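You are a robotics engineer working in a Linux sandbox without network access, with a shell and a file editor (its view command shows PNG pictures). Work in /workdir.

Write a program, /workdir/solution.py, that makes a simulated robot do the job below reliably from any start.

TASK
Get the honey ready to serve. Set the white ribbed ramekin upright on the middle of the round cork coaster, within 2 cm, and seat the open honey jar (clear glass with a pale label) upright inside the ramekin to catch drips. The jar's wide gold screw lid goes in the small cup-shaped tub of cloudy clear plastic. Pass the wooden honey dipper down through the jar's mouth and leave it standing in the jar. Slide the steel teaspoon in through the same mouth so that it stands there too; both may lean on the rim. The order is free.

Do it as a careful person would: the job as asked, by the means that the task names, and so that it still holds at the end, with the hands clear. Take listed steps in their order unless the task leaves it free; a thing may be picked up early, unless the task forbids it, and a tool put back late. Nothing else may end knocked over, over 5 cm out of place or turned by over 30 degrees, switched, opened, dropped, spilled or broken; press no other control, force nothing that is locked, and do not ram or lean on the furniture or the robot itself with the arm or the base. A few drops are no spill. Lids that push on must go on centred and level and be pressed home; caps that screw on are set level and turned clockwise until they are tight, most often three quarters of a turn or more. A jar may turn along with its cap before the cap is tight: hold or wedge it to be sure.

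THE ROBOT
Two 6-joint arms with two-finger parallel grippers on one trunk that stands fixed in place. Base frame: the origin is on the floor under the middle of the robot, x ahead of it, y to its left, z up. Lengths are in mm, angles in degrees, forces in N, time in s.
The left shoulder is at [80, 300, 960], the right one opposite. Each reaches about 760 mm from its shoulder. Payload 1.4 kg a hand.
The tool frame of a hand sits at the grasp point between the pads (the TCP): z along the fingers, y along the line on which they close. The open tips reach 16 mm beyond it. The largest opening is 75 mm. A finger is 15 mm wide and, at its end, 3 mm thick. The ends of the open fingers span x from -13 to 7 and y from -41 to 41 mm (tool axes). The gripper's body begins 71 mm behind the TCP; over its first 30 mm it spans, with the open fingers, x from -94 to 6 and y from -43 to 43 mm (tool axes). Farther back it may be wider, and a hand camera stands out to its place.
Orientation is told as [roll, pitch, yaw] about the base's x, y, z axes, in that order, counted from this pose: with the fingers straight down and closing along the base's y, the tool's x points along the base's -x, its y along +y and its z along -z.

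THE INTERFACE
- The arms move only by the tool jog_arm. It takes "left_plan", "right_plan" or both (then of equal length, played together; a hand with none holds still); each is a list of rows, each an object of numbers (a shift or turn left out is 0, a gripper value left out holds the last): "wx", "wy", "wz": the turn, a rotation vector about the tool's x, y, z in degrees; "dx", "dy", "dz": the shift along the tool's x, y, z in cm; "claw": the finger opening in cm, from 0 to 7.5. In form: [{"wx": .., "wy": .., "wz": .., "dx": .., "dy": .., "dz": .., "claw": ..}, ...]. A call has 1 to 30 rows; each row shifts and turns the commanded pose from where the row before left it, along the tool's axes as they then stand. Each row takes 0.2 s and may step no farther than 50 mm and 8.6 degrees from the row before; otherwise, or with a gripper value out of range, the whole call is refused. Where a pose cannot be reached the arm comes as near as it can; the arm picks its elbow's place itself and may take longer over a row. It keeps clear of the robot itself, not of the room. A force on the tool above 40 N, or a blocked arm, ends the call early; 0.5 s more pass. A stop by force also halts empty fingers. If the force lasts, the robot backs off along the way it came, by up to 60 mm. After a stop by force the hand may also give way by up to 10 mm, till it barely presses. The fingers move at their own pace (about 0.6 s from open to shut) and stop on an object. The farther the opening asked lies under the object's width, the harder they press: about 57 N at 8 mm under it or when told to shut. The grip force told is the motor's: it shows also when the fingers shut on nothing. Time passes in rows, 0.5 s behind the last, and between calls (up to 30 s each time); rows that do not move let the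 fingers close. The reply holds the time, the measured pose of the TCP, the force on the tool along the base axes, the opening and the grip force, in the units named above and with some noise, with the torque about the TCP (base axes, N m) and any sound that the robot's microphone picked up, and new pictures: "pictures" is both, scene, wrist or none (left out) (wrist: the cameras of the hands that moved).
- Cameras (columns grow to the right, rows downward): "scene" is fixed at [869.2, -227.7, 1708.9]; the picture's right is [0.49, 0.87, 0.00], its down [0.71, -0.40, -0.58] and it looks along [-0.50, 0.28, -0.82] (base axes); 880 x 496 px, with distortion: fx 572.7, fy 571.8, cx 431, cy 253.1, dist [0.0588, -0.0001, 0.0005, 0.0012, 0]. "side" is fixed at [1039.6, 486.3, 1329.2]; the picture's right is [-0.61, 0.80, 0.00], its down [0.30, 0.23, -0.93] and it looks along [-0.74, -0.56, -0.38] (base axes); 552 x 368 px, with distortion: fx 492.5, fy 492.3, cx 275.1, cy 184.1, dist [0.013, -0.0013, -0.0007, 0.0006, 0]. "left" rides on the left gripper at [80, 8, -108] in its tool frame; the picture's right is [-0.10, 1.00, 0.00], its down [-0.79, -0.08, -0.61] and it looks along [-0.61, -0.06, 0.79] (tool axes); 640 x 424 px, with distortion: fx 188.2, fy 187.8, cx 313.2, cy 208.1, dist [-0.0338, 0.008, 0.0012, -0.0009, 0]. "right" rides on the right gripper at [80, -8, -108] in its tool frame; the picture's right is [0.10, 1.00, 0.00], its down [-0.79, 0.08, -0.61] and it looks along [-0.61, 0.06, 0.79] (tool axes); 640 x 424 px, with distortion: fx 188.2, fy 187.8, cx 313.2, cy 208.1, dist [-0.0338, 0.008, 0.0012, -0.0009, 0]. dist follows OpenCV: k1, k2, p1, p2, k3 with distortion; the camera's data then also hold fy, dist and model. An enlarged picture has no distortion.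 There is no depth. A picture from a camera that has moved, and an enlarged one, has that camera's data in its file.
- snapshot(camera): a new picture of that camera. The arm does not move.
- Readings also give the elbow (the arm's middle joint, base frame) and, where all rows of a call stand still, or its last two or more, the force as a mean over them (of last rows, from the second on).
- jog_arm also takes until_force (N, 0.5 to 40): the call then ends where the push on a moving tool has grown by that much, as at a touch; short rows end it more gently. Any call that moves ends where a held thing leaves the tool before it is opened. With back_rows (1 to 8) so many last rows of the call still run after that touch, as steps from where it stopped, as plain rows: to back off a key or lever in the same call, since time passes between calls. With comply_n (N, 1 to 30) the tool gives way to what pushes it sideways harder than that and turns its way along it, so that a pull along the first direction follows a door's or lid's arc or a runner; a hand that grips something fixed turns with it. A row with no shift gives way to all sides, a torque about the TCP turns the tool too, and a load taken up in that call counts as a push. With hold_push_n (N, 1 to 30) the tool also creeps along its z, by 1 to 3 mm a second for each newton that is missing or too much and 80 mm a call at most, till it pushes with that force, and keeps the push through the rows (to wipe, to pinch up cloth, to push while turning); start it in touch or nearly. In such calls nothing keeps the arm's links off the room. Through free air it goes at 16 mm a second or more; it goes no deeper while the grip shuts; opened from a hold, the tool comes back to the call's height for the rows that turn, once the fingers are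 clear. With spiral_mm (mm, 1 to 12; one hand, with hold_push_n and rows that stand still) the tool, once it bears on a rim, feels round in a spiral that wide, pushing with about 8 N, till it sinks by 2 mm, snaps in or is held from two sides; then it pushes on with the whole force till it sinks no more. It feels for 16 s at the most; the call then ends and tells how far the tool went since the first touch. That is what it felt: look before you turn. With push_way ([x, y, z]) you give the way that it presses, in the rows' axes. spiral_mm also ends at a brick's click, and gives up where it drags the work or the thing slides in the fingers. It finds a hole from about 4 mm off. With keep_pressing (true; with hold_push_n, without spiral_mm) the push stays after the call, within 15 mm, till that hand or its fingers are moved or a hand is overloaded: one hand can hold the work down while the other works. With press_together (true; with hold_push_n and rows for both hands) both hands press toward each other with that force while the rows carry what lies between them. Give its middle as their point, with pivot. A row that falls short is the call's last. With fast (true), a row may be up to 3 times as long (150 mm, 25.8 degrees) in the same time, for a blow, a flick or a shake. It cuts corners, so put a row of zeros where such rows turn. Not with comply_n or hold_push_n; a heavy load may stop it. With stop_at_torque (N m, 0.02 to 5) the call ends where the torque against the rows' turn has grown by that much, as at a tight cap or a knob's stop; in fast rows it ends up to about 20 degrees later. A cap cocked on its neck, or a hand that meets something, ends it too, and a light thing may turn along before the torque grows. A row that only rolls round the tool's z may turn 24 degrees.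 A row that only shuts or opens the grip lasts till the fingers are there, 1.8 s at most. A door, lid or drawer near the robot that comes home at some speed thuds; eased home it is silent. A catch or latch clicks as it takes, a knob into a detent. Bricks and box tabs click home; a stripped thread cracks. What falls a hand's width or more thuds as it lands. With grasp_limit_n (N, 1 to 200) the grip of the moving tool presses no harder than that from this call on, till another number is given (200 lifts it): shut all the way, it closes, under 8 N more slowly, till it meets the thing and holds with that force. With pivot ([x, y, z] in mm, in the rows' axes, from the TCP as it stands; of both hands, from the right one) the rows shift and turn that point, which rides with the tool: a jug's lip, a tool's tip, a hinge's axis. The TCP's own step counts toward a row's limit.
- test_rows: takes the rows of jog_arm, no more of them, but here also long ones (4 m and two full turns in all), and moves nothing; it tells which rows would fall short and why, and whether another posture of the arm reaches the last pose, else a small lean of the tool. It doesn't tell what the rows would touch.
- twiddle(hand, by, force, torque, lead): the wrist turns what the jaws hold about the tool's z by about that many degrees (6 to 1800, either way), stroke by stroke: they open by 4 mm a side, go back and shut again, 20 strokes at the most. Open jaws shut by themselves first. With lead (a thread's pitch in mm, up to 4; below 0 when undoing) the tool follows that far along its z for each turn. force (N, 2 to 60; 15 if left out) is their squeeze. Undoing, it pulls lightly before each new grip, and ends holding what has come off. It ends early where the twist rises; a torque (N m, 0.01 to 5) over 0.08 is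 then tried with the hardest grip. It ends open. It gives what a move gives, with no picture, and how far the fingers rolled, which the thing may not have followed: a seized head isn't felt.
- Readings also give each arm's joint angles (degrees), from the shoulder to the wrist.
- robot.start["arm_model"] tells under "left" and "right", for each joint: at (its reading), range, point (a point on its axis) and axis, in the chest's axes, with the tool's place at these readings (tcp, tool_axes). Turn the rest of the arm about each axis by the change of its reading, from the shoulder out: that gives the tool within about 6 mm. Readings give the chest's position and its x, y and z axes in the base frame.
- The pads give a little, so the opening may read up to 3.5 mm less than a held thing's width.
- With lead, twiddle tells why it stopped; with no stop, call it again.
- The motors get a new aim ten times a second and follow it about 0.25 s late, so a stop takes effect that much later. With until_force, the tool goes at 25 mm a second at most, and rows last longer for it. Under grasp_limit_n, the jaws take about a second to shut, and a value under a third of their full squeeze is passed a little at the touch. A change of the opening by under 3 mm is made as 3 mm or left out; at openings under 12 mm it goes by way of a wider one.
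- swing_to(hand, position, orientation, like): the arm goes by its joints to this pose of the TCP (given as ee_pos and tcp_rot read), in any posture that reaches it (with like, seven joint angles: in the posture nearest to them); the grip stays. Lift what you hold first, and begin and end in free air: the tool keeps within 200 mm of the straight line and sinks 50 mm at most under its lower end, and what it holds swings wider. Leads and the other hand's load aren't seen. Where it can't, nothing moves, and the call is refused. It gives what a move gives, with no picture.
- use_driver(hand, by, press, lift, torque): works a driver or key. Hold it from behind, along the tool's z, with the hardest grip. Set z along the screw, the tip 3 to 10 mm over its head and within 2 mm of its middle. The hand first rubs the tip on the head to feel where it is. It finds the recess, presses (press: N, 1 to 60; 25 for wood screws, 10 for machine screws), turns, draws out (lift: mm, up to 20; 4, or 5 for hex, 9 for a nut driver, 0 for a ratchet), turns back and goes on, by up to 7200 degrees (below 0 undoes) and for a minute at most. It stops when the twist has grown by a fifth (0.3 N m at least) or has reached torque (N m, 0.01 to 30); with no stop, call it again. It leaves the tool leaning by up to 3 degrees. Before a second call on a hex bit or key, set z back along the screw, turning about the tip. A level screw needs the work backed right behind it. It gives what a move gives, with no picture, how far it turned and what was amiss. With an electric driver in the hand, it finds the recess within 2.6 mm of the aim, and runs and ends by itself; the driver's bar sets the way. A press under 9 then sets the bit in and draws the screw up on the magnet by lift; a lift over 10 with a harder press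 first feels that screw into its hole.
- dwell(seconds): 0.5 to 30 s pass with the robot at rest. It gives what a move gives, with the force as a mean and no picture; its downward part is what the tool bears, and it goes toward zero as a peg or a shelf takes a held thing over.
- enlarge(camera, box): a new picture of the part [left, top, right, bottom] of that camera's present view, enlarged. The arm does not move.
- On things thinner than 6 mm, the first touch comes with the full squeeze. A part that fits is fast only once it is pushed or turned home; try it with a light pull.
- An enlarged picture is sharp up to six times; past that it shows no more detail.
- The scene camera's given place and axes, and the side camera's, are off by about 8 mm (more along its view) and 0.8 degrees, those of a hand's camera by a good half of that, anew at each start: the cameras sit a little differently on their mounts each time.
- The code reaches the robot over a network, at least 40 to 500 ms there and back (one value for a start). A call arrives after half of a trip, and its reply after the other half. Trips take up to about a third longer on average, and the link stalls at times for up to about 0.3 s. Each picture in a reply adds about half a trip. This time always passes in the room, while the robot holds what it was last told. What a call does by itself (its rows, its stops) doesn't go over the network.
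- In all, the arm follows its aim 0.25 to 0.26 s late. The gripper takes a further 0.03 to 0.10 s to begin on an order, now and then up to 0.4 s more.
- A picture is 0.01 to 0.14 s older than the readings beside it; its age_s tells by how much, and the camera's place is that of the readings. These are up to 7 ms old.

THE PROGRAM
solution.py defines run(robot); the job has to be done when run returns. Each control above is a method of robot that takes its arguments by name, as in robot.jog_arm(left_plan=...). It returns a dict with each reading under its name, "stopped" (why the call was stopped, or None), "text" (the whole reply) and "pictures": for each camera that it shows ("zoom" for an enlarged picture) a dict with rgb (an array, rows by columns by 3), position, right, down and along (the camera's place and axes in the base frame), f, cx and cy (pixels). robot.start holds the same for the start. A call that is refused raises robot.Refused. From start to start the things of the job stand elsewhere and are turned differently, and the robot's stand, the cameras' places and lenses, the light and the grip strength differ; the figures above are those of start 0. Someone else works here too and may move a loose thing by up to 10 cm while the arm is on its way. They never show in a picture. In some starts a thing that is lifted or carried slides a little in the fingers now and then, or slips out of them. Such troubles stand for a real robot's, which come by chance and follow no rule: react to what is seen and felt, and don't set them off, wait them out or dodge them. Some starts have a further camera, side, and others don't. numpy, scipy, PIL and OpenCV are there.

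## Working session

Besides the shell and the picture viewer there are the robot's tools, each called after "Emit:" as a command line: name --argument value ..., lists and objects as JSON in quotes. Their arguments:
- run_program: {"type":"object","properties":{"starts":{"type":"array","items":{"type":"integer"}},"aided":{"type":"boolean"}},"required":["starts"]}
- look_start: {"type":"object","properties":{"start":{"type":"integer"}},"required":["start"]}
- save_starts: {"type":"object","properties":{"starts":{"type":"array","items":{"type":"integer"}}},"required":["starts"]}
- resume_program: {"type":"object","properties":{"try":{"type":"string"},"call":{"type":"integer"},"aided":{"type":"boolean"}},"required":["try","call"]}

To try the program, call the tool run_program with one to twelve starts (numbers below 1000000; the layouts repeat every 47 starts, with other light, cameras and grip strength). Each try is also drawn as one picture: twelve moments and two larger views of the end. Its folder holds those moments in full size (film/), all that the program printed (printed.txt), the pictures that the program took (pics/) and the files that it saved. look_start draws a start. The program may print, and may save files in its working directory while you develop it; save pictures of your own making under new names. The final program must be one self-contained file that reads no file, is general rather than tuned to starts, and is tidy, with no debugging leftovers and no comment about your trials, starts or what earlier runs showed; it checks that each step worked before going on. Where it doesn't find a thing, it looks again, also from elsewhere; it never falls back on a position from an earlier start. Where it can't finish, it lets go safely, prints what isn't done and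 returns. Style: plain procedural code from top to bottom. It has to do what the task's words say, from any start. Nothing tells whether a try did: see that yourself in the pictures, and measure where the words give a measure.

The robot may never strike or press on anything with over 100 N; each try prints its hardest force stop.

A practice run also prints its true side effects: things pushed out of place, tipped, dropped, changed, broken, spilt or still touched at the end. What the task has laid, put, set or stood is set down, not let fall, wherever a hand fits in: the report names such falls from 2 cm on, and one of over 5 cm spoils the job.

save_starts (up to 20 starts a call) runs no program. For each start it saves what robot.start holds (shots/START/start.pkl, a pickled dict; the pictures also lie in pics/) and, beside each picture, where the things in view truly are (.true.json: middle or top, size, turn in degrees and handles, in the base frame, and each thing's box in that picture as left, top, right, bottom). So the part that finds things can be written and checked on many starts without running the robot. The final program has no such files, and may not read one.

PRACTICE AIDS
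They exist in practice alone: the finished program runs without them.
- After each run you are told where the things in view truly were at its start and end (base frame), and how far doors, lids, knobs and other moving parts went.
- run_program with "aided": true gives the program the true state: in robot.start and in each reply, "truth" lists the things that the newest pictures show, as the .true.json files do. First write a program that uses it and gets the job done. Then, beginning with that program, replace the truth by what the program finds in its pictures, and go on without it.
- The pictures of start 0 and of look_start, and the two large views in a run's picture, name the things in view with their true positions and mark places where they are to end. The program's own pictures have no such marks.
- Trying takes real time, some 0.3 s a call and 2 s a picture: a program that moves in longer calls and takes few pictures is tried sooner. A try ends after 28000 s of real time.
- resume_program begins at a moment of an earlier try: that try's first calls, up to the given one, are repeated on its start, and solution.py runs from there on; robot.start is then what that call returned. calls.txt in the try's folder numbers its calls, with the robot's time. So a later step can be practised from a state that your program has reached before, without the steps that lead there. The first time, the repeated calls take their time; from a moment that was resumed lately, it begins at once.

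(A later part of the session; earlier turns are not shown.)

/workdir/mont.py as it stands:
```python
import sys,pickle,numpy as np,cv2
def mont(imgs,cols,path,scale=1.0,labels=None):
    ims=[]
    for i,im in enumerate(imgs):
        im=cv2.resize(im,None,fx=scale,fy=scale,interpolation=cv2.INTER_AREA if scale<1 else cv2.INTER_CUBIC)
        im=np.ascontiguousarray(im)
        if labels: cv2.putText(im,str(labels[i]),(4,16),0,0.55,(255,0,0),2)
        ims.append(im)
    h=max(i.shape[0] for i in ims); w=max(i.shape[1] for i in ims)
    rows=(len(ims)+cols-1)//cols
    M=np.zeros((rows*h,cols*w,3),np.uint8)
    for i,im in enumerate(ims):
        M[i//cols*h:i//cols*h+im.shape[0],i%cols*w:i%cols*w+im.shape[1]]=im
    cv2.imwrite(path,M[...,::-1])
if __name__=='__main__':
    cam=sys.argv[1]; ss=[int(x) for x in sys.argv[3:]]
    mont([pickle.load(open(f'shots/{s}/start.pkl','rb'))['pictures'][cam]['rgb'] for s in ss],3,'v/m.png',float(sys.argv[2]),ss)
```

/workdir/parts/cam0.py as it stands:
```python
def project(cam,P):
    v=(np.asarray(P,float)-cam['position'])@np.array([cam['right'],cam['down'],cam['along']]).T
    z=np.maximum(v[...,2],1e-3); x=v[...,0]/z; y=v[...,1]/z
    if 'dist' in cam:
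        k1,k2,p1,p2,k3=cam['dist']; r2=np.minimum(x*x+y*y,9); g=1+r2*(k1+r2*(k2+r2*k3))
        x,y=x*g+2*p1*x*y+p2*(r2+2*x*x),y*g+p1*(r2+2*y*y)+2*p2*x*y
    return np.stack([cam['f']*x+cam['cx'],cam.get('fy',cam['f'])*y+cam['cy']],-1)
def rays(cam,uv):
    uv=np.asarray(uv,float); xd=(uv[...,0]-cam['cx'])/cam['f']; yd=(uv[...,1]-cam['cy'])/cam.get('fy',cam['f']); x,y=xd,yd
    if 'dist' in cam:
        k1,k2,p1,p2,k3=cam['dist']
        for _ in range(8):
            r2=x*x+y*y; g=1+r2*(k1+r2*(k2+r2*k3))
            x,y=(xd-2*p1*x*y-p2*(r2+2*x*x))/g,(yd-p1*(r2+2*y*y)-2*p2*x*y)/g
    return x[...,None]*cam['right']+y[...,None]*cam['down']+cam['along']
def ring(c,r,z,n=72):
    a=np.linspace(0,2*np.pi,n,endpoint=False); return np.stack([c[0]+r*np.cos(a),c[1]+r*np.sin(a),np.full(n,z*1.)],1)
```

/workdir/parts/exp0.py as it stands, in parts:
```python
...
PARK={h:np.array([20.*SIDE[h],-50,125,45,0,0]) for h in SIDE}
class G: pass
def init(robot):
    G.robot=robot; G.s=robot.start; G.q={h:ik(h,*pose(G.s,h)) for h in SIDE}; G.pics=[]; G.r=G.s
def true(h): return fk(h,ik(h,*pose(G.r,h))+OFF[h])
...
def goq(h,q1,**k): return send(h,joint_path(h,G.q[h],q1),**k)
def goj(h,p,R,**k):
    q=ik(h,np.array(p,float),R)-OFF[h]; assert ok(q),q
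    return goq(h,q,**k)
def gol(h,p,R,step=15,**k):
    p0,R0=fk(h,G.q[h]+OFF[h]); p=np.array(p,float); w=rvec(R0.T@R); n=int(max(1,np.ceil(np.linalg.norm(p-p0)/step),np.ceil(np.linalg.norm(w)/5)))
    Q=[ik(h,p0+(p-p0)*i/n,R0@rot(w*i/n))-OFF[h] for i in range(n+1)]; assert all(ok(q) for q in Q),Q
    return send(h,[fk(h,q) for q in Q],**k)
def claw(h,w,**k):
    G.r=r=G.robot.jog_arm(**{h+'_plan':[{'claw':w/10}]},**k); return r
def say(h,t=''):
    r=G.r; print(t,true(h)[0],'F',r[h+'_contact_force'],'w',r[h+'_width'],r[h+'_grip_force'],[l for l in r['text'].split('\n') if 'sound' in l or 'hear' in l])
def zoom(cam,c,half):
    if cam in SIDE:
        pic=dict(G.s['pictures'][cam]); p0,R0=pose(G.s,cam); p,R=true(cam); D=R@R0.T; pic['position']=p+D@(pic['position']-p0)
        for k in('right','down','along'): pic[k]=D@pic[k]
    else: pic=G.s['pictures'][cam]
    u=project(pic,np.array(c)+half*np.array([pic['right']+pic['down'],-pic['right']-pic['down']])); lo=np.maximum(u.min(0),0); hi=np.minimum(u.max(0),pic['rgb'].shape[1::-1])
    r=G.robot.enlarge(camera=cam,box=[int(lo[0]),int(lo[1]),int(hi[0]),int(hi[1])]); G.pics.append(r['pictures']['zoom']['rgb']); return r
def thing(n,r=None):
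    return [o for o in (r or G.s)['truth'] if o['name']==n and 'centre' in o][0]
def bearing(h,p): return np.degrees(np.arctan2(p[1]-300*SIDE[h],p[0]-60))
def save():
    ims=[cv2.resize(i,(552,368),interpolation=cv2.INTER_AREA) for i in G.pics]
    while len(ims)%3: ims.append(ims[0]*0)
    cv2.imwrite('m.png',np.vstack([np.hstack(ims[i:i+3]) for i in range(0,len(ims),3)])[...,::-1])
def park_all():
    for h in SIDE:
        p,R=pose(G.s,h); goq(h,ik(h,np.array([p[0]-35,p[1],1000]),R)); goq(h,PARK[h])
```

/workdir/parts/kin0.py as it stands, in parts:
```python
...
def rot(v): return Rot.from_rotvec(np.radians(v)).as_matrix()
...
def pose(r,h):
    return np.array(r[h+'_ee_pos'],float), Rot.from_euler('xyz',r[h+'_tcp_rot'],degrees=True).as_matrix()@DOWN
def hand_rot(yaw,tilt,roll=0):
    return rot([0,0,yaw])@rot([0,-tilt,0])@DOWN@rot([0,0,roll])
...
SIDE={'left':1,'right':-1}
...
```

Emit:
run_program --starts '[0]' --aided true

```text
start 0: the program ran to its end; ended at 77 s after 43 calls; force stops 0; side effects: tub was pushed out of place; coaster was pushed out of place; tub is still touched; picture: runs/011_start0/film.png
truly, at the start (base frame, mm): ramekin middle [545.0, -221.0, 923.0], turned -89.0 degrees; coaster middle [589.0, -43.0, 903.0], turned 84.0 degrees; honey jar middle [467.0, 15.0, 948.0], turned 106.0 degrees; lid middle [460.0, 110.0, 907.0], turned -90.0 degrees; clear plastic tub middle [621.0, 129.0, 936.0], turned 76.0 degrees; honey dipper middle [451.0, -108.0, 912.0], turned 179.0 degrees; honey jar top [467.0, 15.0, 904.0], turned 106.0 degrees; teaspoon middle [547.0, 266.0, 907.0], turned 125.0 degrees; parsley sprig middle [662.0, -378.0, 909.0], turned 94.0 degrees; parsley sprig middle [712.0, -335.0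, 909.0], turned 86.0 degrees
truly, at the end (base frame, mm): ramekin middle [589.0, -44.0, 923.0], turned -84.0 degrees; coaster middle [602.0, 48.0, 903.0], turned 93.0 degrees; honey jar middle [588.0, -44.0, 956.0], turned 93.0 degrees; lid middle [294.0, 387.0, 1022.0], turned -45.0 degrees; clear plastic tub middle [288.0, 384.0, 1047.0], turned 110.0 degrees; honey dipper middle [451.0, -108.0, 912.0], turned 179.0 degrees; honey jar top [588.0, -44.0, 912.0], turned 93.0 degrees; teaspoon middle [547.0, 266.0, 907.0], turned 125.0 degrees; parsley sprig middle [662.0, -378.0, 909.0], turned 94.0 degrees
 [456.8 110.6 921.5] F [3.4, -0.1, 1.3] w 75.0 0.1 []
 [613.5 131.2 982.7] F [2.7, -1.3, 1.3] w 58.5 16.4 []
{'name': 'lid', 'centre': [620.0, 129.0, 971.0], 'size': [60.0, 59.0, 14.0], 'yaw': -82.0, 'tilt': 2, 'foot_top_z': [963.0, 979.0]}
open [616.2 131.6 987.5] F [4.0, -2.1, 1.7] w 60.8 0.0 []
{'name': 'lid', 'centre': [613.0, 135.0, 951.0], 'size': [60.0, 59.0, 14.0], 'yaw': -79.0, 'tilt': 1, 'foot_top_z': [943.0, 959.0]} {'name': 'clear plastic tub', 'centre': [613.0, 134.0, 976.0], 'size': [76.0, 74.0, 72.0], 'yaw': 75.0, 'tilt': 1, 'foot_top_z': [939.0, 1013.0]}
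 [ 551.5 -263.9  945.2] F [0.5, -0.6, 2.5] w 40.0 0.0 []
grip [ 552.1 -261.6  944.4] F [-1.0, -1.0, 0.5] w 6.0 40.4 []
 [ 543.  -263.   950.7] F [-4.2, -0.1, -3.2] w 6.0 34.0 []
{'name': 'ramekin', 'centre': [545.0, -221.0, 927.0], 'size': [90.0, 88.0, 46.0], 'yaw': -101.0, 'tilt': 4, 'foot_top_z': [899.0, 954.0]}
 [602.6 -85.5 954.9] F [-13.1, -6.4, -6.3] w 6.0 34.1 []
{'name': 'ramekin', 'centre': [593.0, -48.0, 929.0], 'size': [90.0, 88.0, 46.0], 'yaw': -85.0, 'tilt': 5, 'foot_top_z': [902.0, 957.0]}
 [609.1 -81.9 947.8] F [1.1, -0.2, 2.5] w 6.0 35.0 []
{'name': 'ramekin', 'centre': [600.0, -44.0, 923.0], 'size': [90.0, 88.0, 46.0], 'yaw': -85.0, 'tilt': 0, 'foot_top_z': [900.0, 946.0]}
 [468.5  15.9 992.2] F [2.8, 2.4, 2.0] w 74.8 0.0 []
grip [468.7  16.1 992.5] F [0.7, 0.1, -0.4] w 52.2 33.5 []
 [ 462.9   11.5 1042.2] F [-4.4, -3.8, -4.4] w 52.2 33.9 []
{'name': 'honey jar', 'centre': [460.0, 8.0, 998.0], 'size': [70.0, 70.0, 96.0], 'yaw': 105.0, 'tilt': 2, 'foot_top_z': [948.0, 1047.0]}
 [ 582.9  -43.3 1042.7] F [-1.1, -1.0, -3.7] w 52.2 34.3 []
{'name': 'honey jar', 'centre': [582.0, -42.0, 998.0], 'size': [70.0, 70.0, 96.0], 'yaw': 93.0, 'tilt': 2, 'foot_top_z': [948.0, 1048.0]}
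 [ 589.7  -44.2 1000.1] F [4.8, 1.3, 3.2] w 52.2 33.3 []
{'name': 'honey jar', 'centre': [588.0, -44.0, 956.0], 'size': [70.0, 70.0, 96.0], 'yaw': 93.0, 'tilt': 0, 'foot_top_z': [908.0, 1004.0]}
```

```bash
cd /workdir; cat > exp.py <<'E'
def run(robot):
    init(robot); park_all(); h='left'
    lid=np.array(thing('lid')['centre']); tub=np.array(thing('clear plastic tub')['centre'])
    R=hand_rot(bearing(h,lid),40); g=np.r_[lid[:2],914]
    goj(h,g+[0,0,120],R); gol(h,g+[0,0,15],R)
    gol(h,[g[0]-3,g[1],915],R); say(h)
    claw(h,0,grasp_limit_n=20)
    gol(h,g+[0,0,100],R); R=hand_rot(bearing(h,tub),43); gol(h,[tub[0]-6,tub[1]+3,1003],R)
    gol(h,[tub[0]-6,tub[1]+3,997],R,step=2); say(h); print(thing('lid',zoom('side',tub+[0,0,30],70)))
    claw(h,66); say(h,'open'); gol(h,true(h)[0]+[-10,0,40],R); r=zoom('side',tub+[0,0,20],70); print(thing('lid',r),thing('clear plastic tub',r))
    goq(h,PARK[h])
    save()
E
cat parts/kin0.py parts/cam0.py parts/exp0.py exp.py > solution.py
```

```text
(no output)
```

Emit:
run_program --starts '[0]' --aided true

```text
start 0: the program ran to its end; ended at 30 s after 16 calls; force stops 0; side effects: none; picture: runs/012_start0/film.png
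truly, at the start (base frame, mm): ramekin middle [545.0, -221.0, 923.0], turned -89.0 degrees; coaster middle [589.0, -43.0, 903.0], turned 84.0 degrees; honey jar middle [467.0, 15.0, 948.0], turned 106.0 degrees; lid middle [460.0, 110.0, 907.0], turned -90.0 degrees; clear plastic tub middle [621.0, 129.0, 936.0], turned 76.0 degrees; honey dipper middle [451.0, -108.0, 912.0], turned 179.0 degrees; honey jar top [467.0, 15.0, 904.0], turned 106.0 degrees; teaspoon middle [547.0, 266.0, 907.0], turned 125.0 degrees; parsley sprig middle [662.0, -378.0, 909.0], turned 94.0 degrees; parsley sprig middle [712.0, -335.0, 909.0], turned 86.0 degrees
truly, at the end (base frame, mm): ramekin middle [545.0, -221.0, 923.0], turned -89.0 degrees; coaster middle [589.0, -43.0, 903.0], turned 84.0 degrees; honey jar middle [467.0, 15.0, 948.0], turned 106.0 degrees; lid middle [621.0, 129.0, 911.0], turned -81.0 degrees; clear plastic tub middle [621.0, 129.0, 936.0], turned 76.0 degrees; honey dipper middle [451.0, -108.0, 912.0], turned 179.0 degrees; honey jar top [467.0, 15.0, 904.0], turned 106.0 degrees; teaspoon middle [547.0, 266.0, 907.0], turned 125.0 degrees; parsley sprig middle [662.0, -378.0, 909.0], turned 94.0 degrees
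 [456.4 111.5 921.2] F [0.7, 0.8, 1.1] w 75.0 0.1 []
 [612.7 130.9 996. ] F [2.9, -0.8, 2.5] w 58.5 16.7 []
{'name': 'lid', 'centre': [619.0, 129.0, 985.0], 'size': [60.0, 59.0, 14.0], 'yaw': -82.0, 'tilt': 2, 'foot_top_z': [976.0, 993.0]}
open [612.8 131.  996.2] F [-5.6, 1.4, -2.5] w 65.5 0.0 []
{'name': 'lid', 'centre': [621.0, 129.0, 911.0], 'size': [60.0, 59.0, 14.0], 'yaw': -81.0, 'tilt': 0, 'foot_top_z': [904.0, 918.0]} {'name': 'clear plastic tub', 'centre': [621.0, 129.0, 936.0], 'size': [76.0, 74.0, 72.0], 'yaw': 76.0, 'tilt': 0, 'foot_top_z': [900.0, 972.0]}
```

View /workdir/runs/011_start0/m.png

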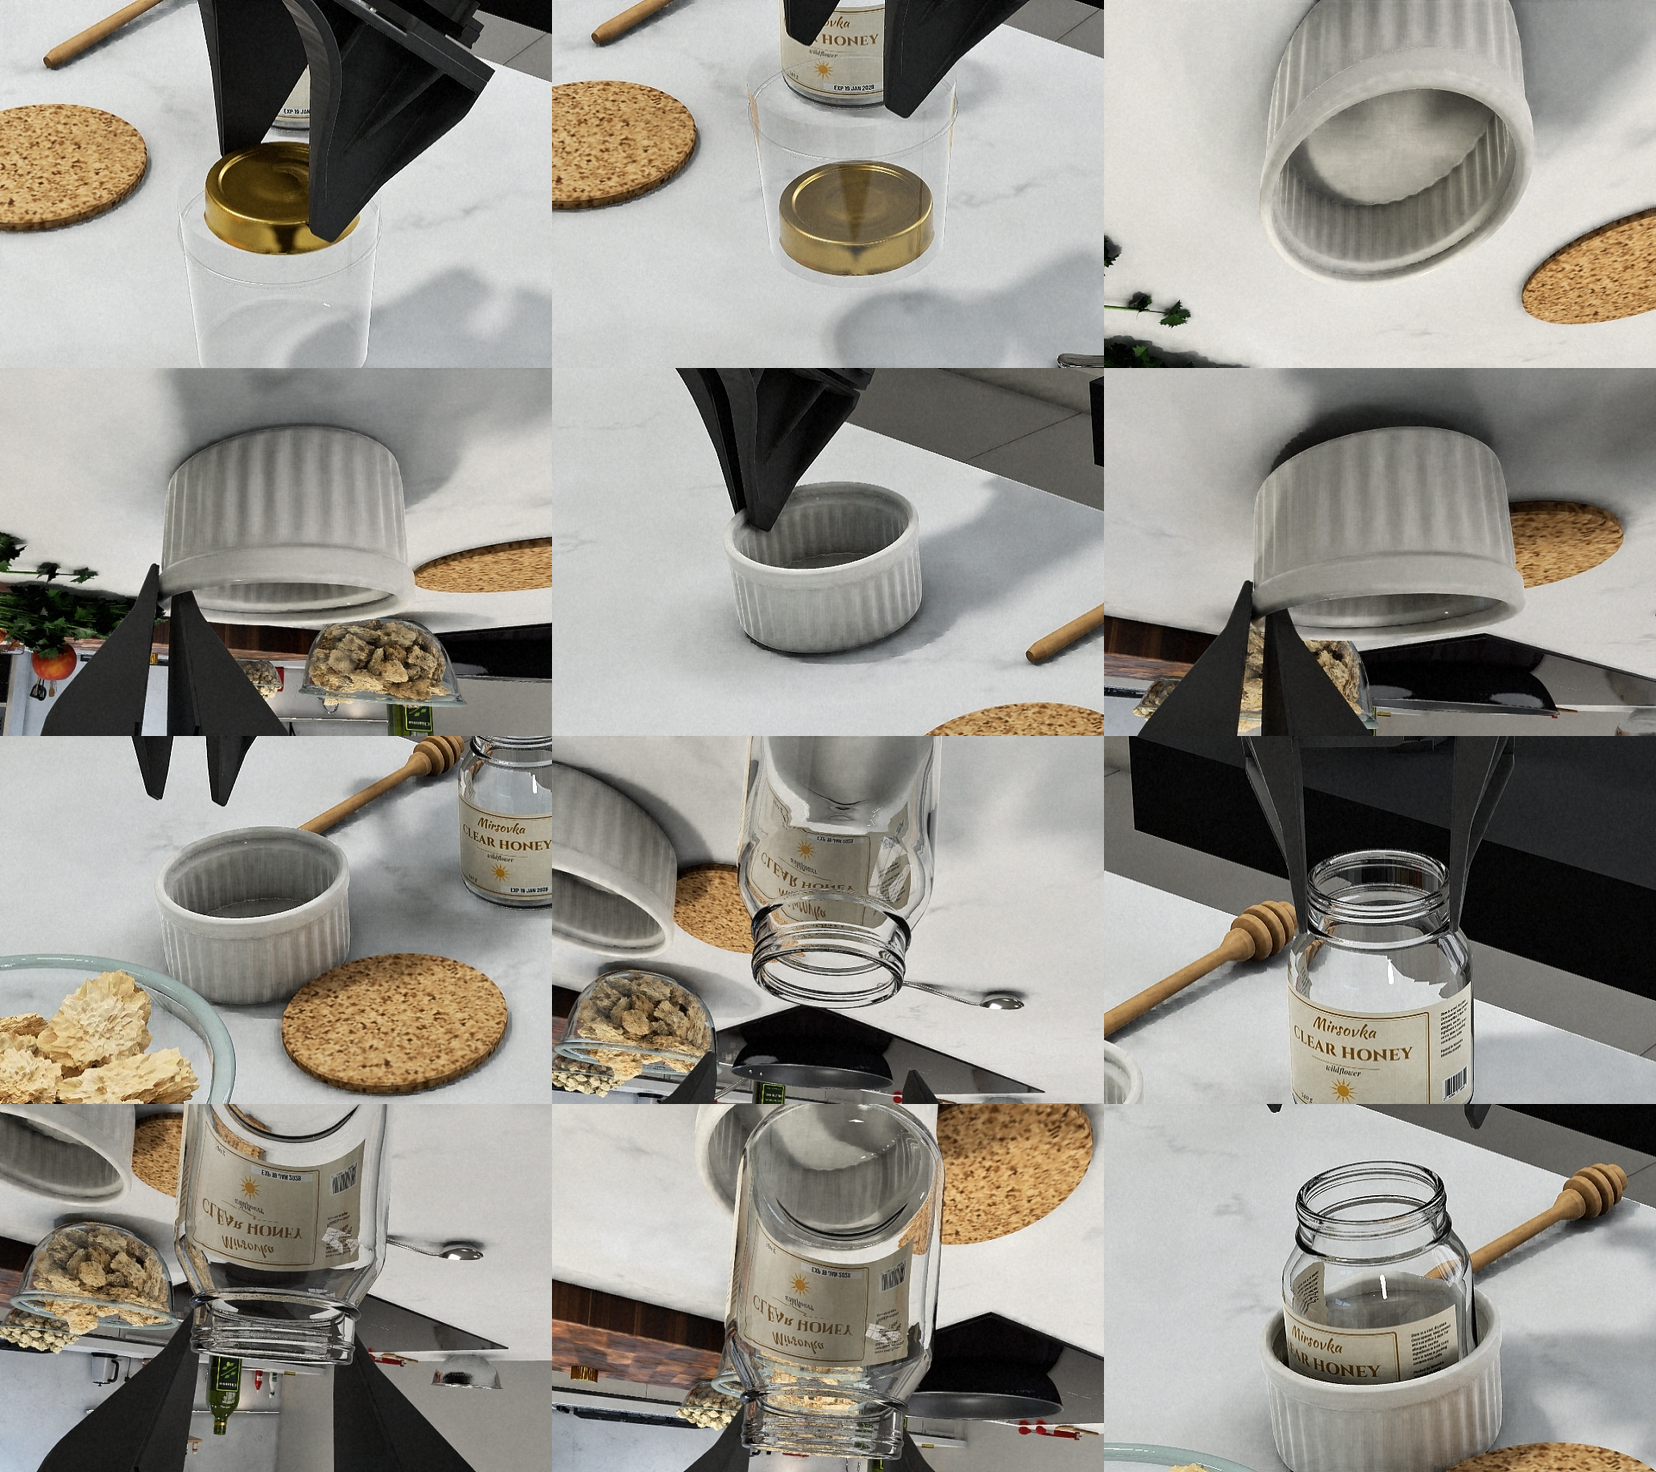

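```bash
cd /workdir
cat > exp.py <<'E'
LOOK=[[-28,-8,84,66,5,-5],[-38,22,52,74,8,-65],[-20,7,80,56,-24,70],[-25,30,45,78,0,0]]
def run(robot):
    init(robot); park_all(); D={'truth':G.s['truth'],'z':[],'hand':[]}
    for cam in ('scene','side'):
        r=robot.snapshot(camera=cam); D[cam]=r['pictures'][cam]
        for n in ('ramekin','coaster','honey jar','lid','clear plastic tub','honey dipper','teaspoon'):
            try: o=thing(n); r=zoom(cam,o['centre'],max(o['size'])*.55+25); D['z'].append((cam,n,r['pictures']['zoom']))
            except Exception as e: pass
    for h in SIDE:
        for q in LOOK:
            goq(h,np.array(q,float)*([1]*6 if h=='left' else [-1,1,1,1,-1,-1])); r=robot.dwell(seconds=.5)
            a=robot.snapshot(camera=h); b=robot.enlarge(camera=h,box=[150,10,480,230])
            D['hand'].append((h,a['pictures'][h],b['pictures']['zoom'],pose(r,h),a.get('truth')))
        goq(h,PARK[h])
    pickle.dump(D,open('d.pkl','wb'))
E
cat parts/kin0.py parts/cam0.py parts/exp0.py exp.py > solution.py
```

```text
(no output)
```

Emit:
run_program --starts '[1,2,3,4,6,7,9,12]' --aided true

```text
start 1: the program ran to its end; ended at 52 s after 54 calls; force stops 0; side effects: none; picture: runs/013_start1/film.png
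truly, at the start (base frame, mm): ramekin middle [651.0, -302.0, 923.0], turned -146.0 degrees; coaster middle [726.0, -164.0, 903.0], turned 175.0 degrees; honey jar middle [528.0, -119.0, 948.0], turned 70.0 degrees; lid middle [560.0, 10.0, 907.0], turned -90.0 degrees; clear plastic tub middle [715.0, -20.0, 936.0], turned -36.0 degrees; honey dipper middle [521.0, -264.0, 912.0], turned -87.0 degrees; honey jar top [528.0, -119.0, 904.0], turned 70.0 degrees; teaspoon middle [635.0, 255.0, 907.0], turned 35.0 degrees; parsley sprig middle [762.0, -478.0, 909.0], turned 94.0 degrees; parsley sprig middle [812.0, -435.0, 909.0], turned 86.0 degrees
truly, at the end (base frame, mm): ramekin middle [651.0, -302.0, 923.0], turned -146.0 degrees; coaster middle [726.0, -164.0, 903.0], turned 175.0 degrees; honey jar middle [528.0, -119.0, 948.0], turned 70.0 degrees; lid middle [560.0, 10.0, 907.0], turned -90.0 degrees; clear plastic tub middle [715.0, -20.0, 936.0], turned -36.0 degrees; honey dipper middle [521.0, -264.0, 912.0], turned -87.0 degrees; honey jar top [528.0, -119.0, 904.0], turned 70.0 degrees; teaspoon middle [635.0, 255.0, 907.0], turned 35.0 degrees

start 2: the program ran to its end; ended at 64 s after 54 calls; force stops 0; side effects: none; picture: runs/013_start2/film.png
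truly, at the start (base frame, mm): ramekin middle [662.0, -315.0, 923.0], turned 75.0 degrees; coaster middle [691.0, -116.0, 903.0], turned -132.0 degrees; honey jar middle [516.0, -103.0, 948.0], turned -127.0 degrees; lid middle [560.0, 10.0, 907.0], turned -90.0 degrees; clear plastic tub middle [685.0, 77.0, 936.0], turned 46.0 degrees; honey dipper middle [542.0, -236.0, 912.0], turned 69.0 degrees; honey jar top [516.0, -103.0, 904.0], turned -127.0 degrees; teaspoon middle [671.0, 184.0, 907.0], turned -177.0 degrees; parsley sprig middle [762.0, -478.0, 909.0], turned 94.0 degrees; parsley sprig middle [812.0, -435.0, 909.0], turned 86.0 degrees
truly, at the end (base frame, mm): ramekin middle [662.0, -315.0, 923.0], turned 75.0 degrees; coaster middle [691.0, -116.0, 903.0], turned -132.0 degrees; honey jar middle [516.0, -103.0, 948.0], turned -127.0 degrees; lid middle [560.0, 10.0, 907.0], turned -90.0 degrees; clear plastic tub middle [685.0, 77.0, 936.0], turned 46.0 degrees; honey dipper middle [542.0, -236.0, 912.0], turned 69.0 degrees; honey jar top [516.0, -103.0, 904.0], turned -127.0 degrees; teaspoon middle [671.0, 184.0, 907.0], turned -177.0 degrees

start 3: the program ran to its end; ended at 57 s after 54 calls; force stops 0; side effects: none; picture: runs/013_start3/film.png
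truly, at the start (base frame, mm): ramekin middle [706.0, -158.0, 923.0], turned -177.0 degrees; coaster middle [645.0, -24.0, 903.0], turned 6.0 degrees; honey jar middle [514.0, -5.0, 948.0], turned 4.0 degrees; lid middle [560.0, 110.0, 907.0], turned -90.0 degrees; clear plastic tub middle [722.0, 104.0, 936.0], turned -82.0 degrees; honey dipper middle [587.0, -288.0, 912.0], turned -129.0 degrees; honey jar top [514.0, -5.0, 904.0], turned 4.0 degrees; teaspoon middle [555.0, 350.0, 907.0], turned 30.0 degrees; parsley sprig middle [762.0, -378.0, 909.0], turned 94.0 degrees; parsley sprig middle [812.0, -335.0, 909.0], turned 86.0 degrees
truly, at the end (base frame, mm): ramekin middle [706.0, -158.0, 923.0], turned -177.0 degrees; coaster middle [645.0, -24.0, 903.0], turned 6.0 degrees; honey jar middle [514.0, -5.0, 948.0], turned 4.0 degrees; lid middle [560.0, 110.0, 907.0], turned -90.0 degrees; clear plastic tub middle [722.0, 104.0, 936.0], turned -82.0 degrees; honey dipper middle [587.0, -288.0, 912.0], turned -129.0 degrees; honey jar top [514.0, -5.0, 904.0], turned 4.0 degrees; teaspoon middle [555.0, 350.0, 907.0], turned 30.0 degrees

start 4: the program ran to its end; ended at 46 s after 54 calls; force stops 0; side effects: none; picture: runs/013_start4/film.png
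truly, at the start (base frame, mm): ramekin middle [630.0, -187.0, 923.0], turned -41.0 degrees; coaster middle [511.0, -5.0, 903.0], turned 179.0 degrees; honey jar middle [412.0, -130.0, 948.0], turned 165.0 degrees; lid middle [460.0, 110.0, 907.0], turned -90.0 degrees; clear plastic tub middle [583.0, 194.0, 936.0], turned 148.0 degrees; honey dipper middle [439.0, -253.0, 912.0], turned -122.0 degrees; honey jar top [412.0, -130.0, 904.0], turned 165.0 degrees; teaspoon middle [558.0, 297.0, 907.0], turned -167.0 degrees; parsley sprig middle [662.0, -378.0, 909.0], turned 94.0 degrees; parsley sprig middle [712.0, -335.0, 909.0], turned 86.0 degrees
truly, at the end (base frame, mm): ramekin middle [630.0, -187.0, 923.0], turned -41.0 degrees; coaster middle [511.0, -5.0, 903.0], turned 179.0 degrees; honey jar middle [412.0, -130.0, 948.0], turned 165.0 degrees; lid middle [460.0, 110.0, 907.0], turned -90.0 degrees; clear plastic tub middle [583.0, 194.0, 936.0], turned 148.0 degrees; honey dipper middle [439.0, -253.0, 912.0], turned -122.0 degrees; honey jar top [412.0, -130.0, 904.0], turned 165.0 degrees; teaspoon middle [558.0, 297.0, 907.0], turned -167.0 degrees; parsley sprig middle [662.0, -378.0, 909.0], turned 94.0 degrees

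start 6: the program ran to its end; ended at 78 s after 54 calls; force stops 0; side effects: none; picture: runs/013_start6/film.png
truly, at the start (base frame, mm): ramekin middle [629.0, -230.0, 923.0], turned -172.0 degrees; coaster middle [583.0, -43.0, 903.0], turned 89.0 degrees; honey jar middle [424.0, -51.0, 948.0], turned 174.0 degrees; lid middle [460.0, 60.0, 907.0], turned -90.0 degrees; clear plastic tub middle [570.0, 89.0, 936.0], turned 41.0 degrees; honey dipper middle [439.0, -173.0, 912.0], turned 176.0 degrees; honey jar top [424.0, -51.0, 904.0], turned 174.0 degrees; teaspoon middle [421.0, 171.0, 907.0], turned 41.0 degrees; parsley sprig middle [662.0, -428.0, 909.0], turned 94.0 degrees; parsley sprig middle [712.0, -385.0, 909.0], turned 86.0 degrees
truly, at the end (base frame, mm): ramekin middle [629.0, -230.0, 923.0], turned -172.0 degrees; coaster middle [583.0, -43.0, 903.0], turned 89.0 degrees; honey jar middle [424.0, -51.0, 948.0], turned 174.0 degrees; lid middle [460.0, 60.0, 907.0], turned -90.0 degrees; clear plastic tub middle [570.0, 89.0, 936.0], turned 41.0 degrees; honey dipper middle [439.0, -173.0, 912.0], turned 176.0 degrees; honey jar top [424.0, -51.0, 904.0], turned 174.0 degrees; teaspoon middle [421.0, 171.0, 907.0], turned 41.0 degrees; parsley sprig middle [662.0, -428.0, 909.0], turned 94.0 degrees

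start 7: the program ran to its end; ended at 51 s after 54 calls; force stops 0; side effects: none; picture: runs/013_start7/film.png
truly, at the start (base frame, mm): ramekin middle [554.0, -200.0, 923.0], turned 69.0 degrees; coaster middle [602.0, -13.0, 903.0], turned -94.0 degrees; honey jar middle [419.0, 12.0, 948.0], turned 27.0 degrees; lid middle [460.0, 110.0, 907.0], turned -90.0 degrees; clear plastic tub middle [553.0, 124.0, 936.0], turned -22.0 degrees; honey dipper middle [457.0, -79.0, 912.0], turned 11.0 degrees; honey jar top [419.0, 12.0, 904.0], turned 27.0 degrees; teaspoon middle [455.0, 341.0, 907.0], turned 179.0 degrees; parsley sprig middle [662.0, -378.0, 909.0], turned 94.0 degrees; parsley sprig middle [712.0, -335.0, 909.0], turned 86.0 degrees
truly, at the end (base frame, mm): ramekin middle [554.0, -200.0, 923.0], turned 69.0 degrees; coaster middle [602.0, -13.0, 903.0], turned -94.0 degrees; honey jar middle [419.0, 12.0, 948.0], turned 27.0 degrees; lid middle [460.0, 110.0, 907.0], turned -90.0 degrees; clear plastic tub middle [553.0, 124.0, 936.0], turned -22.0 degrees; honey dipper middle [457.0, -79.0, 912.0], turned 11.0 degrees; honey jar top [419.0, 12.0, 904.0], turned 27.0 degrees; teaspoon middle [455.0, 341.0, 907.0], turned 179.0 degrees; parsley sprig middle [662.0, -378.0, 909.0], turned 94.0 degrees

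start 9: the program ran to its end; ended at 57 s after 54 calls; force stops 0; side effects: none; picture: runs/013_start9/film.png
truly, at the start (base frame, mm): ramekin middle [551.0, -189.0, 923.0], turned 0.0 degrees; coaster middle [623.0, -37.0, 903.0], turned -6.0 degrees; honey jar middle [491.0, 10.0, 948.0], turned -165.0 degrees; lid middle [460.0, 110.0, 907.0], turned -90.0 degrees; clear plastic tub middle [612.0, 135.0, 936.0], turned 39.0 degrees; honey dipper middle [441.0, -260.0, 912.0], turned -68.0 degrees; honey jar top [491.0, 10.0, 904.0], turned -165.0 degrees; teaspoon middle [478.0, 288.0, 907.0], turned 40.0 degrees; parsley sprig middle [662.0, -378.0, 909.0], turned 94.0 degrees; parsley sprig middle [712.0, -335.0, 909.0], turned 86.0 degrees
truly, at the end (base frame, mm): ramekin middle [551.0, -189.0, 923.0], turned 0.0 degrees; coaster middle [623.0, -37.0, 903.0], turned -6.0 degrees; honey jar middle [491.0, 10.0, 948.0], turned -165.0 degrees; lid middle [460.0, 110.0, 907.0], turned -90.0 degrees; clear plastic tub middle [612.0, 135.0, 936.0], turned 39.0 degrees; honey dipper middle [441.0, -260.0, 912.0], turned -68.0 degrees; honey jar top [491.0, 10.0, 904.0], turned -165.0 degrees; teaspoon middle [478.0, 288.0, 907.0], turned 40.0 degrees; parsley sprig middle [662.0, -378.0, 909.0], turned 94.0 degrees

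start 12: the program ran to its end; ended at 64 s after 54 calls; force stops 0; side effects: none; picture: runs/013_start12/film.png
truly, at the start (base frame, mm): ramekin middle [537.0, -158.0, 923.0], turned 90.0 degrees; coaster middle [546.0, 43.0, 903.0], turned 98.0 degrees; honey jar middle [410.0, 44.0, 948.0], turned 77.0 degrees; lid middle [410.0, 160.0, 907.0], turned -90.0 degrees; clear plastic tub middle [578.0, 185.0, 936.0], turned 60.0 degrees; honey dipper middle [421.0, -137.0, 912.0], turned -120.0 degrees; honey jar top [410.0, 44.0, 904.0], turned 77.0 degrees; teaspoon middle [504.0, 295.0, 907.0], turned -16.0 degrees; parsley sprig middle [612.0, -328.0, 909.0], turned 94.0 degrees; piece of bread middle [699.0, 95.0, 980.0]; piece of bread middle [714.0, 126.0, 974.0]
truly, at the end (base frame, mm): ramekin middle [537.0, -158.0, 923.0], turned 90.0 degrees; coaster middle [546.0, 43.0, 903.0], turned 98.0 degrees; honey jar middle [410.0, 44.0, 948.0], turned 77.0 degrees; lid middle [410.0, 160.0, 907.0], turned -90.0 degrees; clear plastic tub middle [578.0, 185.0, 936.0], turned 60.0 degrees; honey dipper middle [421.0, -137.0, 912.0], turned -120.0 degrees; honey jar top [410.0, 44.0, 904.0], turned 77.0 degrees; teaspoon middle [504.0, 295.0, 907.0], turned -16.0 degrees; parsley sprig middle [612.0, -328.0, 909.0], turned 94.0 degrees; parsley sprig middle [662.0, -285.0, 909.0], turned 86.0 degrees
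```

```bash
cd /workdir; cat > spec.py <<'E'
exec(open('parts/kin0.py').read());exec(open('parts/cam0.py').read())
from mont import mont
import glob
def field(rgb,sig=1.0):
    g=cv2.GaussianBlur(rgb.astype(np.float32).mean(2),(0,0),sig)
    gx=cv2.Sobel(g,cv2.CV_32F,1,0)/8; gy=cv2.Sobel(g,cv2.CV_32F,0,1)/8; e=gx*gx+gy*gy
    w=1/np.sqrt((e+1e-6)*(cv2.GaussianBlur(e,(0,0),5)+4*np.median(e)))
    return np.dstack([(gx*gx-gy*gy)*w,2*gx*gy*w]).astype(np.float32)
def sc(cam,F,P,T):
    u=project(cam,P); t=project(cam,P+T)-u; n=(t*t).sum(-1)+1e-9
    v=cv2.remap(F,u.astype(np.float32),None,cv2.INTER_LINEAR)
    return -(v[...,0]*(t[...,0]**2-t[...,1]**2)+v[...,1]*2*t[...,0]*t[...,1])/n
def rings(rz,az,n=48):
    a=az+np.linspace(-np.pi/2,1.5*np.pi,n,endpoint=False)+np.pi/n
    P=np.stack([rz[:,:1]*np.cos(a),rz[:,:1]*np.sin(a),rz[:,1:]+0*a],-1); T=np.stack([-np.sin(a),np.cos(a),0*a],-1)+0*P
    return P,T
def walls(rz,az,d):
    P=[]
    for s in(-1,1):
        a=az+s*np.arccos(rz[:,0]/d); P.append(np.stack([rz[:,0]*np.cos(a),rz[:,0]*np.sin(a),rz[:,1]],-1))
    P=np.stack(P,1); return P,P*0+[0,0,1]
M={'ramekin':([(44,44),(38.5,45),(42,2)],[(43,z) for z in range(4,40,3)]),'honey jar':([(25.5,95),(27,81),(34,2)],[(35,z) for z in range(5,62,3)]),
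'clear plastic tub':([(37,72),(37.5,55),(33,1)],[(33+z*4/72,z) for z in range(4,70,3)]),'lid':([(29.5,13),(30,1)],[(30,z) for z in range(2,12,2)]),'coaster':([(50,6),(50,0)],[(50,3)])}
if __name__=='__main__':
  out=[]
  for name,(rg,wl) in M.items():
    S=0;W=0
    rr=np.arange(16,56,.5); zz=np.arange(-4,102,.5); RZ=np.array([(r,z) for z in zz for r in rr])
    for f in sorted(glob.glob('runs/013_*/d.pkl')):
        D=pickle.load(open(f,'rb')); c0=np.array([o for o in D['truth'] if o['name']==name and 'centre' in o][0]['centre']); c0[2]=900
        for cam,n,pic in D['z']:
            if n!=name: continue
            F=field(pic['rgb']); v=pic['position']-c0; az=np.arctan2(v[1],v[0]); d=np.hypot(*v[:2])
            P,T=[np.concatenate([a.reshape(-1,3),b.reshape(-1,3)]) for a,b in zip(rings(np.array(rg,float),az),walls(np.array(wl,float),az,d))]
            c=c0.copy()
            for span,st,bl in((60,2,4),(3,.25,1.5)):
                g=np.arange(-span,span+.01,st); C=c+np.array([(a,b,0) for a in g for b in g])
                c=C[sc(pic,cv2.GaussianBlur(F,(0,0),bl),C[:,None]+P,T).mean(1).argmax()]
            P,T=rings(RZ,az); s=sc(pic,F,c+P,T); Pw,Tw=walls(RZ,az,d)
            S=S+np.stack([s[:,:24].mean(1),s[:,24:].mean(1),sc(pic,F,c+Pw,Tw).mean(1)]); W+=1
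    S=(S/W).reshape(3,len(zz),len(rr))
    from scipy.ndimage import maximum_filter
    for k,lab in enumerate(('near','far')):
        pk=np.argwhere((S[k]==maximum_filter(S[k],5))&(S[k]>.3*S[k].max())); pk=sorted(pk,key=lambda p:-S[k][tuple(p)])[:7]
        print(name,lab,[(float(rr[j]),float(zz[i]),round(float(S[k,i,j]),2)) for i,j in pk])
    print(' wall',[(float(zz[i]),float(rr[S[2,i].argmax()]),round(float(S[2,i].max()),1)) for i in range(8,len(zz),12) if S[2,i].max()>.35])
    if name not in('lid','coaster'): out.append(np.repeat((np.clip(np.hstack(list(S[:,::-1]))/S[:2].max(),0,1)*255).astype(np.uint8)[...,None],3,2))
  mont(out,3,'v/m.png',2.5)
E
python3 spec.py
```

```text
ramekin near [(42.0, 2.0, 1.06), (39.0, 45.5, 1.02), (44.0, 47.5, 0.81), (45.0, 51.0, 0.54), (37.5, 35.0, 0.5), (44.0, 39.0, 0.48), (42.0, 37.0, 0.47)]
ramekin far [(38.0, 45.5, 0.94), (42.0, 45.0, 0.91), (40.0, 49.0, 0.75), (40.0, 41.5, 0.72), (40.5, 39.5, 0.68), (30.0, 49.0, 0.62), (45.5, 38.0, 0.62)]
 wall [(0.0, 42.0, 1.0), (6.0, 43.0, 1.0), (12.0, 43.0, 1.1), (18.0, 43.0, 0.8), (24.0, 43.0, 0.9), (30.0, 43.5, 0.7), (36.0, 44.0, 0.8), (42.0, 40.0, 0.7), (48.0, 40.5, 0.9), (54.0, 40.0, 0.5)]
honey jar near [(34.5, 3.0, 0.98), (25.0, 95.0, 0.86), (27.5, 81.5, 0.85), (28.5, 79.5, 0.81), (26.5, 90.0, 0.75), (32.0, -2.0, 0.72), (35.0, 56.5, 0.66)]
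honey jar far [(24.0, 96.5, 0.83), (25.5, 95.5, 0.83), (27.0, 94.0, 0.82), (21.5, 97.5, 0.79), (23.5, 93.0, 0.68), (19.0, 84.0, 0.59), (17.5, 84.5, 0.58)]
 wall [(0.0, 34.5, 0.7), (6.0, 35.0, 0.8), (12.0, 35.0, 1.0), (18.0, 35.0, 1.1), (24.0, 35.0, 1.2), (30.0, 35.0, 1.2), (36.0, 35.0, 1.0), (42.0, 35.0, 1.1), (48.0, 35.0, 1.0), (54.0, 35.0, 0.9), (60.0, 35.0, 0.9), (66.0, 34.0, 0.7), (78.0, 28.5, 0.7), (84.0, 26.5, 0.7), (90.0, 27.0, 0.8), (96.0, 26.5, 0.8)]
clear plastic tub near [(32.5, 0.5, 0.89), (37.5, 55.5, 0.72), (38.5, 57.5, 0.7), (38.0, 70.5, 0.51), (43.0, 75.0, 0.31), (34.0, 22.5, 0.28), (35.5, 40.0, 0.28)]
clear plastic tub far [(38.0, 58.0, 0.81), (37.5, 55.0, 0.64), (32.5, 1.0, 0.53), (37.5, 71.0, 0.49), (28.5, 3.0, 0.34), (29.5, 64.5, 0.3)]
 wall [(0.0, 32.5, 1.0), (6.0, 33.5, 0.9), (12.0, 33.0, 0.9), (18.0, 33.5, 0.9), (24.0, 34.0, 1.0), (30.0, 34.5, 1.0), (36.0, 35.0, 0.9), (42.0, 35.5, 0.8), (48.0, 36.0, 0.7), (54.0, 38.0, 0.8), (60.0, 37.5, 0.9), (66.0, 38.0, 0.7), (72.0, 37.5, 0.6)]
lid near [(30.0, 1.0, 0.98), (29.0, 15.5, 0.89), (24.0, 13.0, 0.78), (25.5, 13.5, 0.77), (22.5, 12.5, 0.75), (18.5, 16.0, 0.56), (16.0, 15.0, 0.53)]
lid far [(29.0, 13.5, 1.16), (22.5, 14.0, 0.8), (22.0, 16.0, 0.79), (23.5, 12.5, 0.76), (17.0, 18.0, 0.67), (16.0, 11.5, 0.56), (18.0, 14.5, 0.56)]
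 wall [(0.0, 30.0, 1.1), (6.0, 29.0, 0.7), (12.0, 29.0, 1.0), (18.0, 28.5, 0.6)]
coaster near [(51.0, 1.0, 1.03), (50.0, 6.0, 0.77), (42.0, -4.0, 0.48), (54.5, 13.0, 0.32)]
coaster far [(50.0, 6.0, 1.06), (42.0, 10.0, 0.33)]
 wall [(0.0, 50.0, 0.9), (6.0, 50.0, 0.8), (12.0, 49.5, 0.5)]
```

View /workdir/v/m.png

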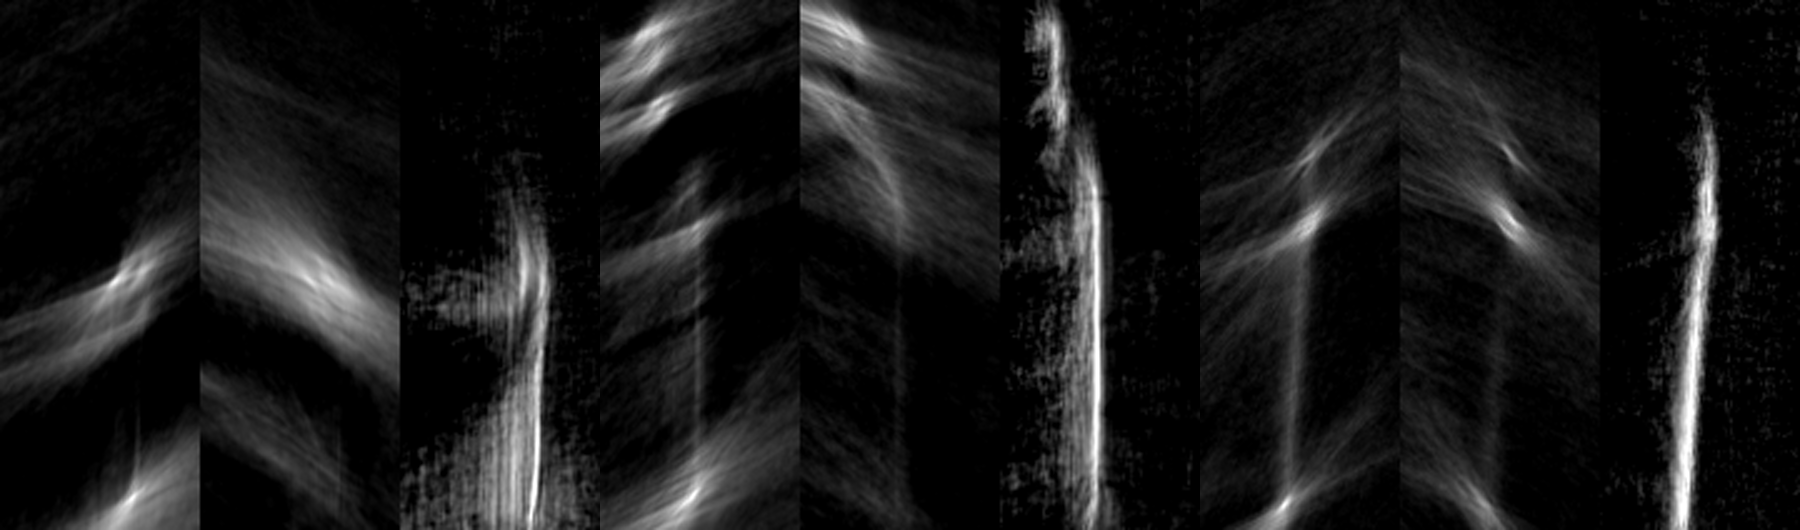

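```bash
cd /workdir; cat > spec2.py <<'E'
exec(open('spec.py').read().split("if __name__")[0])
from scipy.optimize import minimize
np.set_printoptions(precision=1)
def views(name):
    V=[]
    for f in sorted(glob.glob('runs/013_*/d.pkl')):
        D=pickle.load(open(f,'rb')); o=[o for o in D['truth'] if o['name']==name and 'centre' in o][0]
        for cam,n,pic in D['z']:
            if n==name:
                rgb=pic['rgb']
                if 'dip' in name:
                    im=rgb.astype(np.float32); rgb=np.repeat((np.clip((im[...,0]-im[...,2])/(im[...,0]+20),.05,.35)*400)[...,None],3,2)+np.random.randn(*rgb.shape)*3
                F=field(rgb); V.append([pic,F,cv2.GaussianBlur(F,(0,0),3.5),cv2.GaussianBlur(F,(0,0),1.5),np.array([*o['centre'][:2],900.]),o['yaw']])
    return V
def curve(K,name,eye=None):
    s=np.arange(-69,69.5,1.5); w=np.interp(s,K[:,0],K[:,1]); z=np.interp(s,K[:,0],K[:,2])
    if name=='teaspoon': side=np.array([0,1.,0])
    else: side=np.cross(eye,[1,0,0]); side/=np.linalg.norm(side)
    P=[np.stack([s,0*s,z],1)+k*w[:,None]*side for k in(-1,1)]
    T=[np.gradient(p,axis=0) for p in P]
    return np.concatenate(P),np.concatenate(T)
K0={'teaspoon':np.array([(-70,2,4),(-66,4.2,3.5),(-55,4.5,2.5),(-30,3.6,5),(0,2.6,9.5),(20,2.2,13),(25,3.5,12),(30,9.5,11),(37,13.3,11),(46,14.5,11),(55,13,11),(63,9,11),(68,4.5,11),(70,1,11.)]),
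'honey dipper':np.array([(-70,3,4),(-63,4.3,4.5),(-30,4.3,6.5),(20,4.3,9.5),(27,5.5,10),(34,8.5,10.3),(40,11,10.6),(50,12,11.5),(60,11,12),(66,8.5,12.5),(70,6,12.5)])}
ims=[]
for name,K in K0.items():
    V=views(name); K=K.astype(float)
    def val(v,K,k=3):
        R=rot([0,0,v[5]]); P,T=curve(K,name,R.T@(v[0]['position']-v[4])); return sc(v[0],v[k],(v[4]+P@R.T)[None],(T@R.T)[None]).mean()
    for it in range(4):
        for v in V:
            for span,st,k in ((50,2,2),(3,.3,3))[min(it,1):]:
                best=[]
                for dy in (-1,-.3,0,.3,1):
                    R=rot([0,0,v[5]+dy]); P,T=curve(K,name,R.T@(v[0]['position']-v[4]))
                    g=np.arange(-span,span+.01,st); C=v[4]+np.array([(a,b,0) for a in g for b in g]); s=sc(v[0],v[k],C[:,None]+P@R.T,T@R.T).mean(1); best.append((s.max(),dy,C[s.argmax()]))
                b=max(best,key=lambda b:b[0]); v[4]=b[2]; v[5]+=b[1]
        for i in range(len(K)):
            for j in (1,2):
                c=[]
                for d in (-1,-.5,-.2,0,.2,.5,1):
                    K2=K.copy(); K2[i,j]+=d; c.append((np.mean([val(v,K2) for v in V]),d))
                K[i,j]+=max(c)[1]
    print(name,K.round(1).tolist(),np.array([val(v,K) for v in V]))
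    for v in V[:6]:
        R=rot([0,0,v[5]]); S,Y=np.meshgrid(np.arange(-80,80,.25),np.arange(-22,22,.25)); Z=np.interp(S,K[:,0],K[:,2])
        im=cv2.remap(v[0]['rgb'],project(v[0],v[4]+np.stack([S,Y,Z],-1)@R.T).astype(np.float32),None,cv2.INTER_LINEAR)
        for s,w,z in K:
            for k in(-1,1): cv2.circle(im,(int((s+80)*4),int((k*w+22)*4)),1,(255,0,0),-1)
        ims.append(im)
mont(ims,3,'v/m.png')
E
python3 spec2.py
```

```text
teaspoon [[-70.0, 2.9, 2.8], [-66.0, 4.2, 2.6], [-55.0, 4.0, 1.7], [-30.0, 3.2, 5.7], [0.0, 1.9, 11.7], [20.0, 1.8, 14.4], [25.0, 3.2, 12.8], [30.0, 9.5, 11.2], [37.0, 13.0, 10.0], [46.0, 14.7, 9.5], [55.0, 13.1, 10.0], [63.0, 9.7, 10.7], [68.0, 6.2, 11.2], [70.0, 3.0, 11.2]] [0.9 0.9 0.9 0.8 1.1 1.  1.1 0.9 1.  0.9 1.  0.8 0.9 0.9 1.1 1. ]
honey dipper [[-70.0, 3.5, 4.2], [-63.0, 4.5, 4.5], [-30.0, 4.0, 6.5], [20.0, 3.5, 9.5], [27.0, 4.1, 10.0], [34.0, 7.6, 10.5], [40.0, 10.6, 10.8], [50.0, 12.0, 11.3], [60.0, 10.7, 11.6], [66.0, 7.5, 12.3], [70.0, 5.8, 12.3]] [1.3 1.4 1.4 0.9 1.3 0.7 1.4 1.4 1.4 1.3 1.3 1.4 1.4 1.4 1.4 1.2]
```

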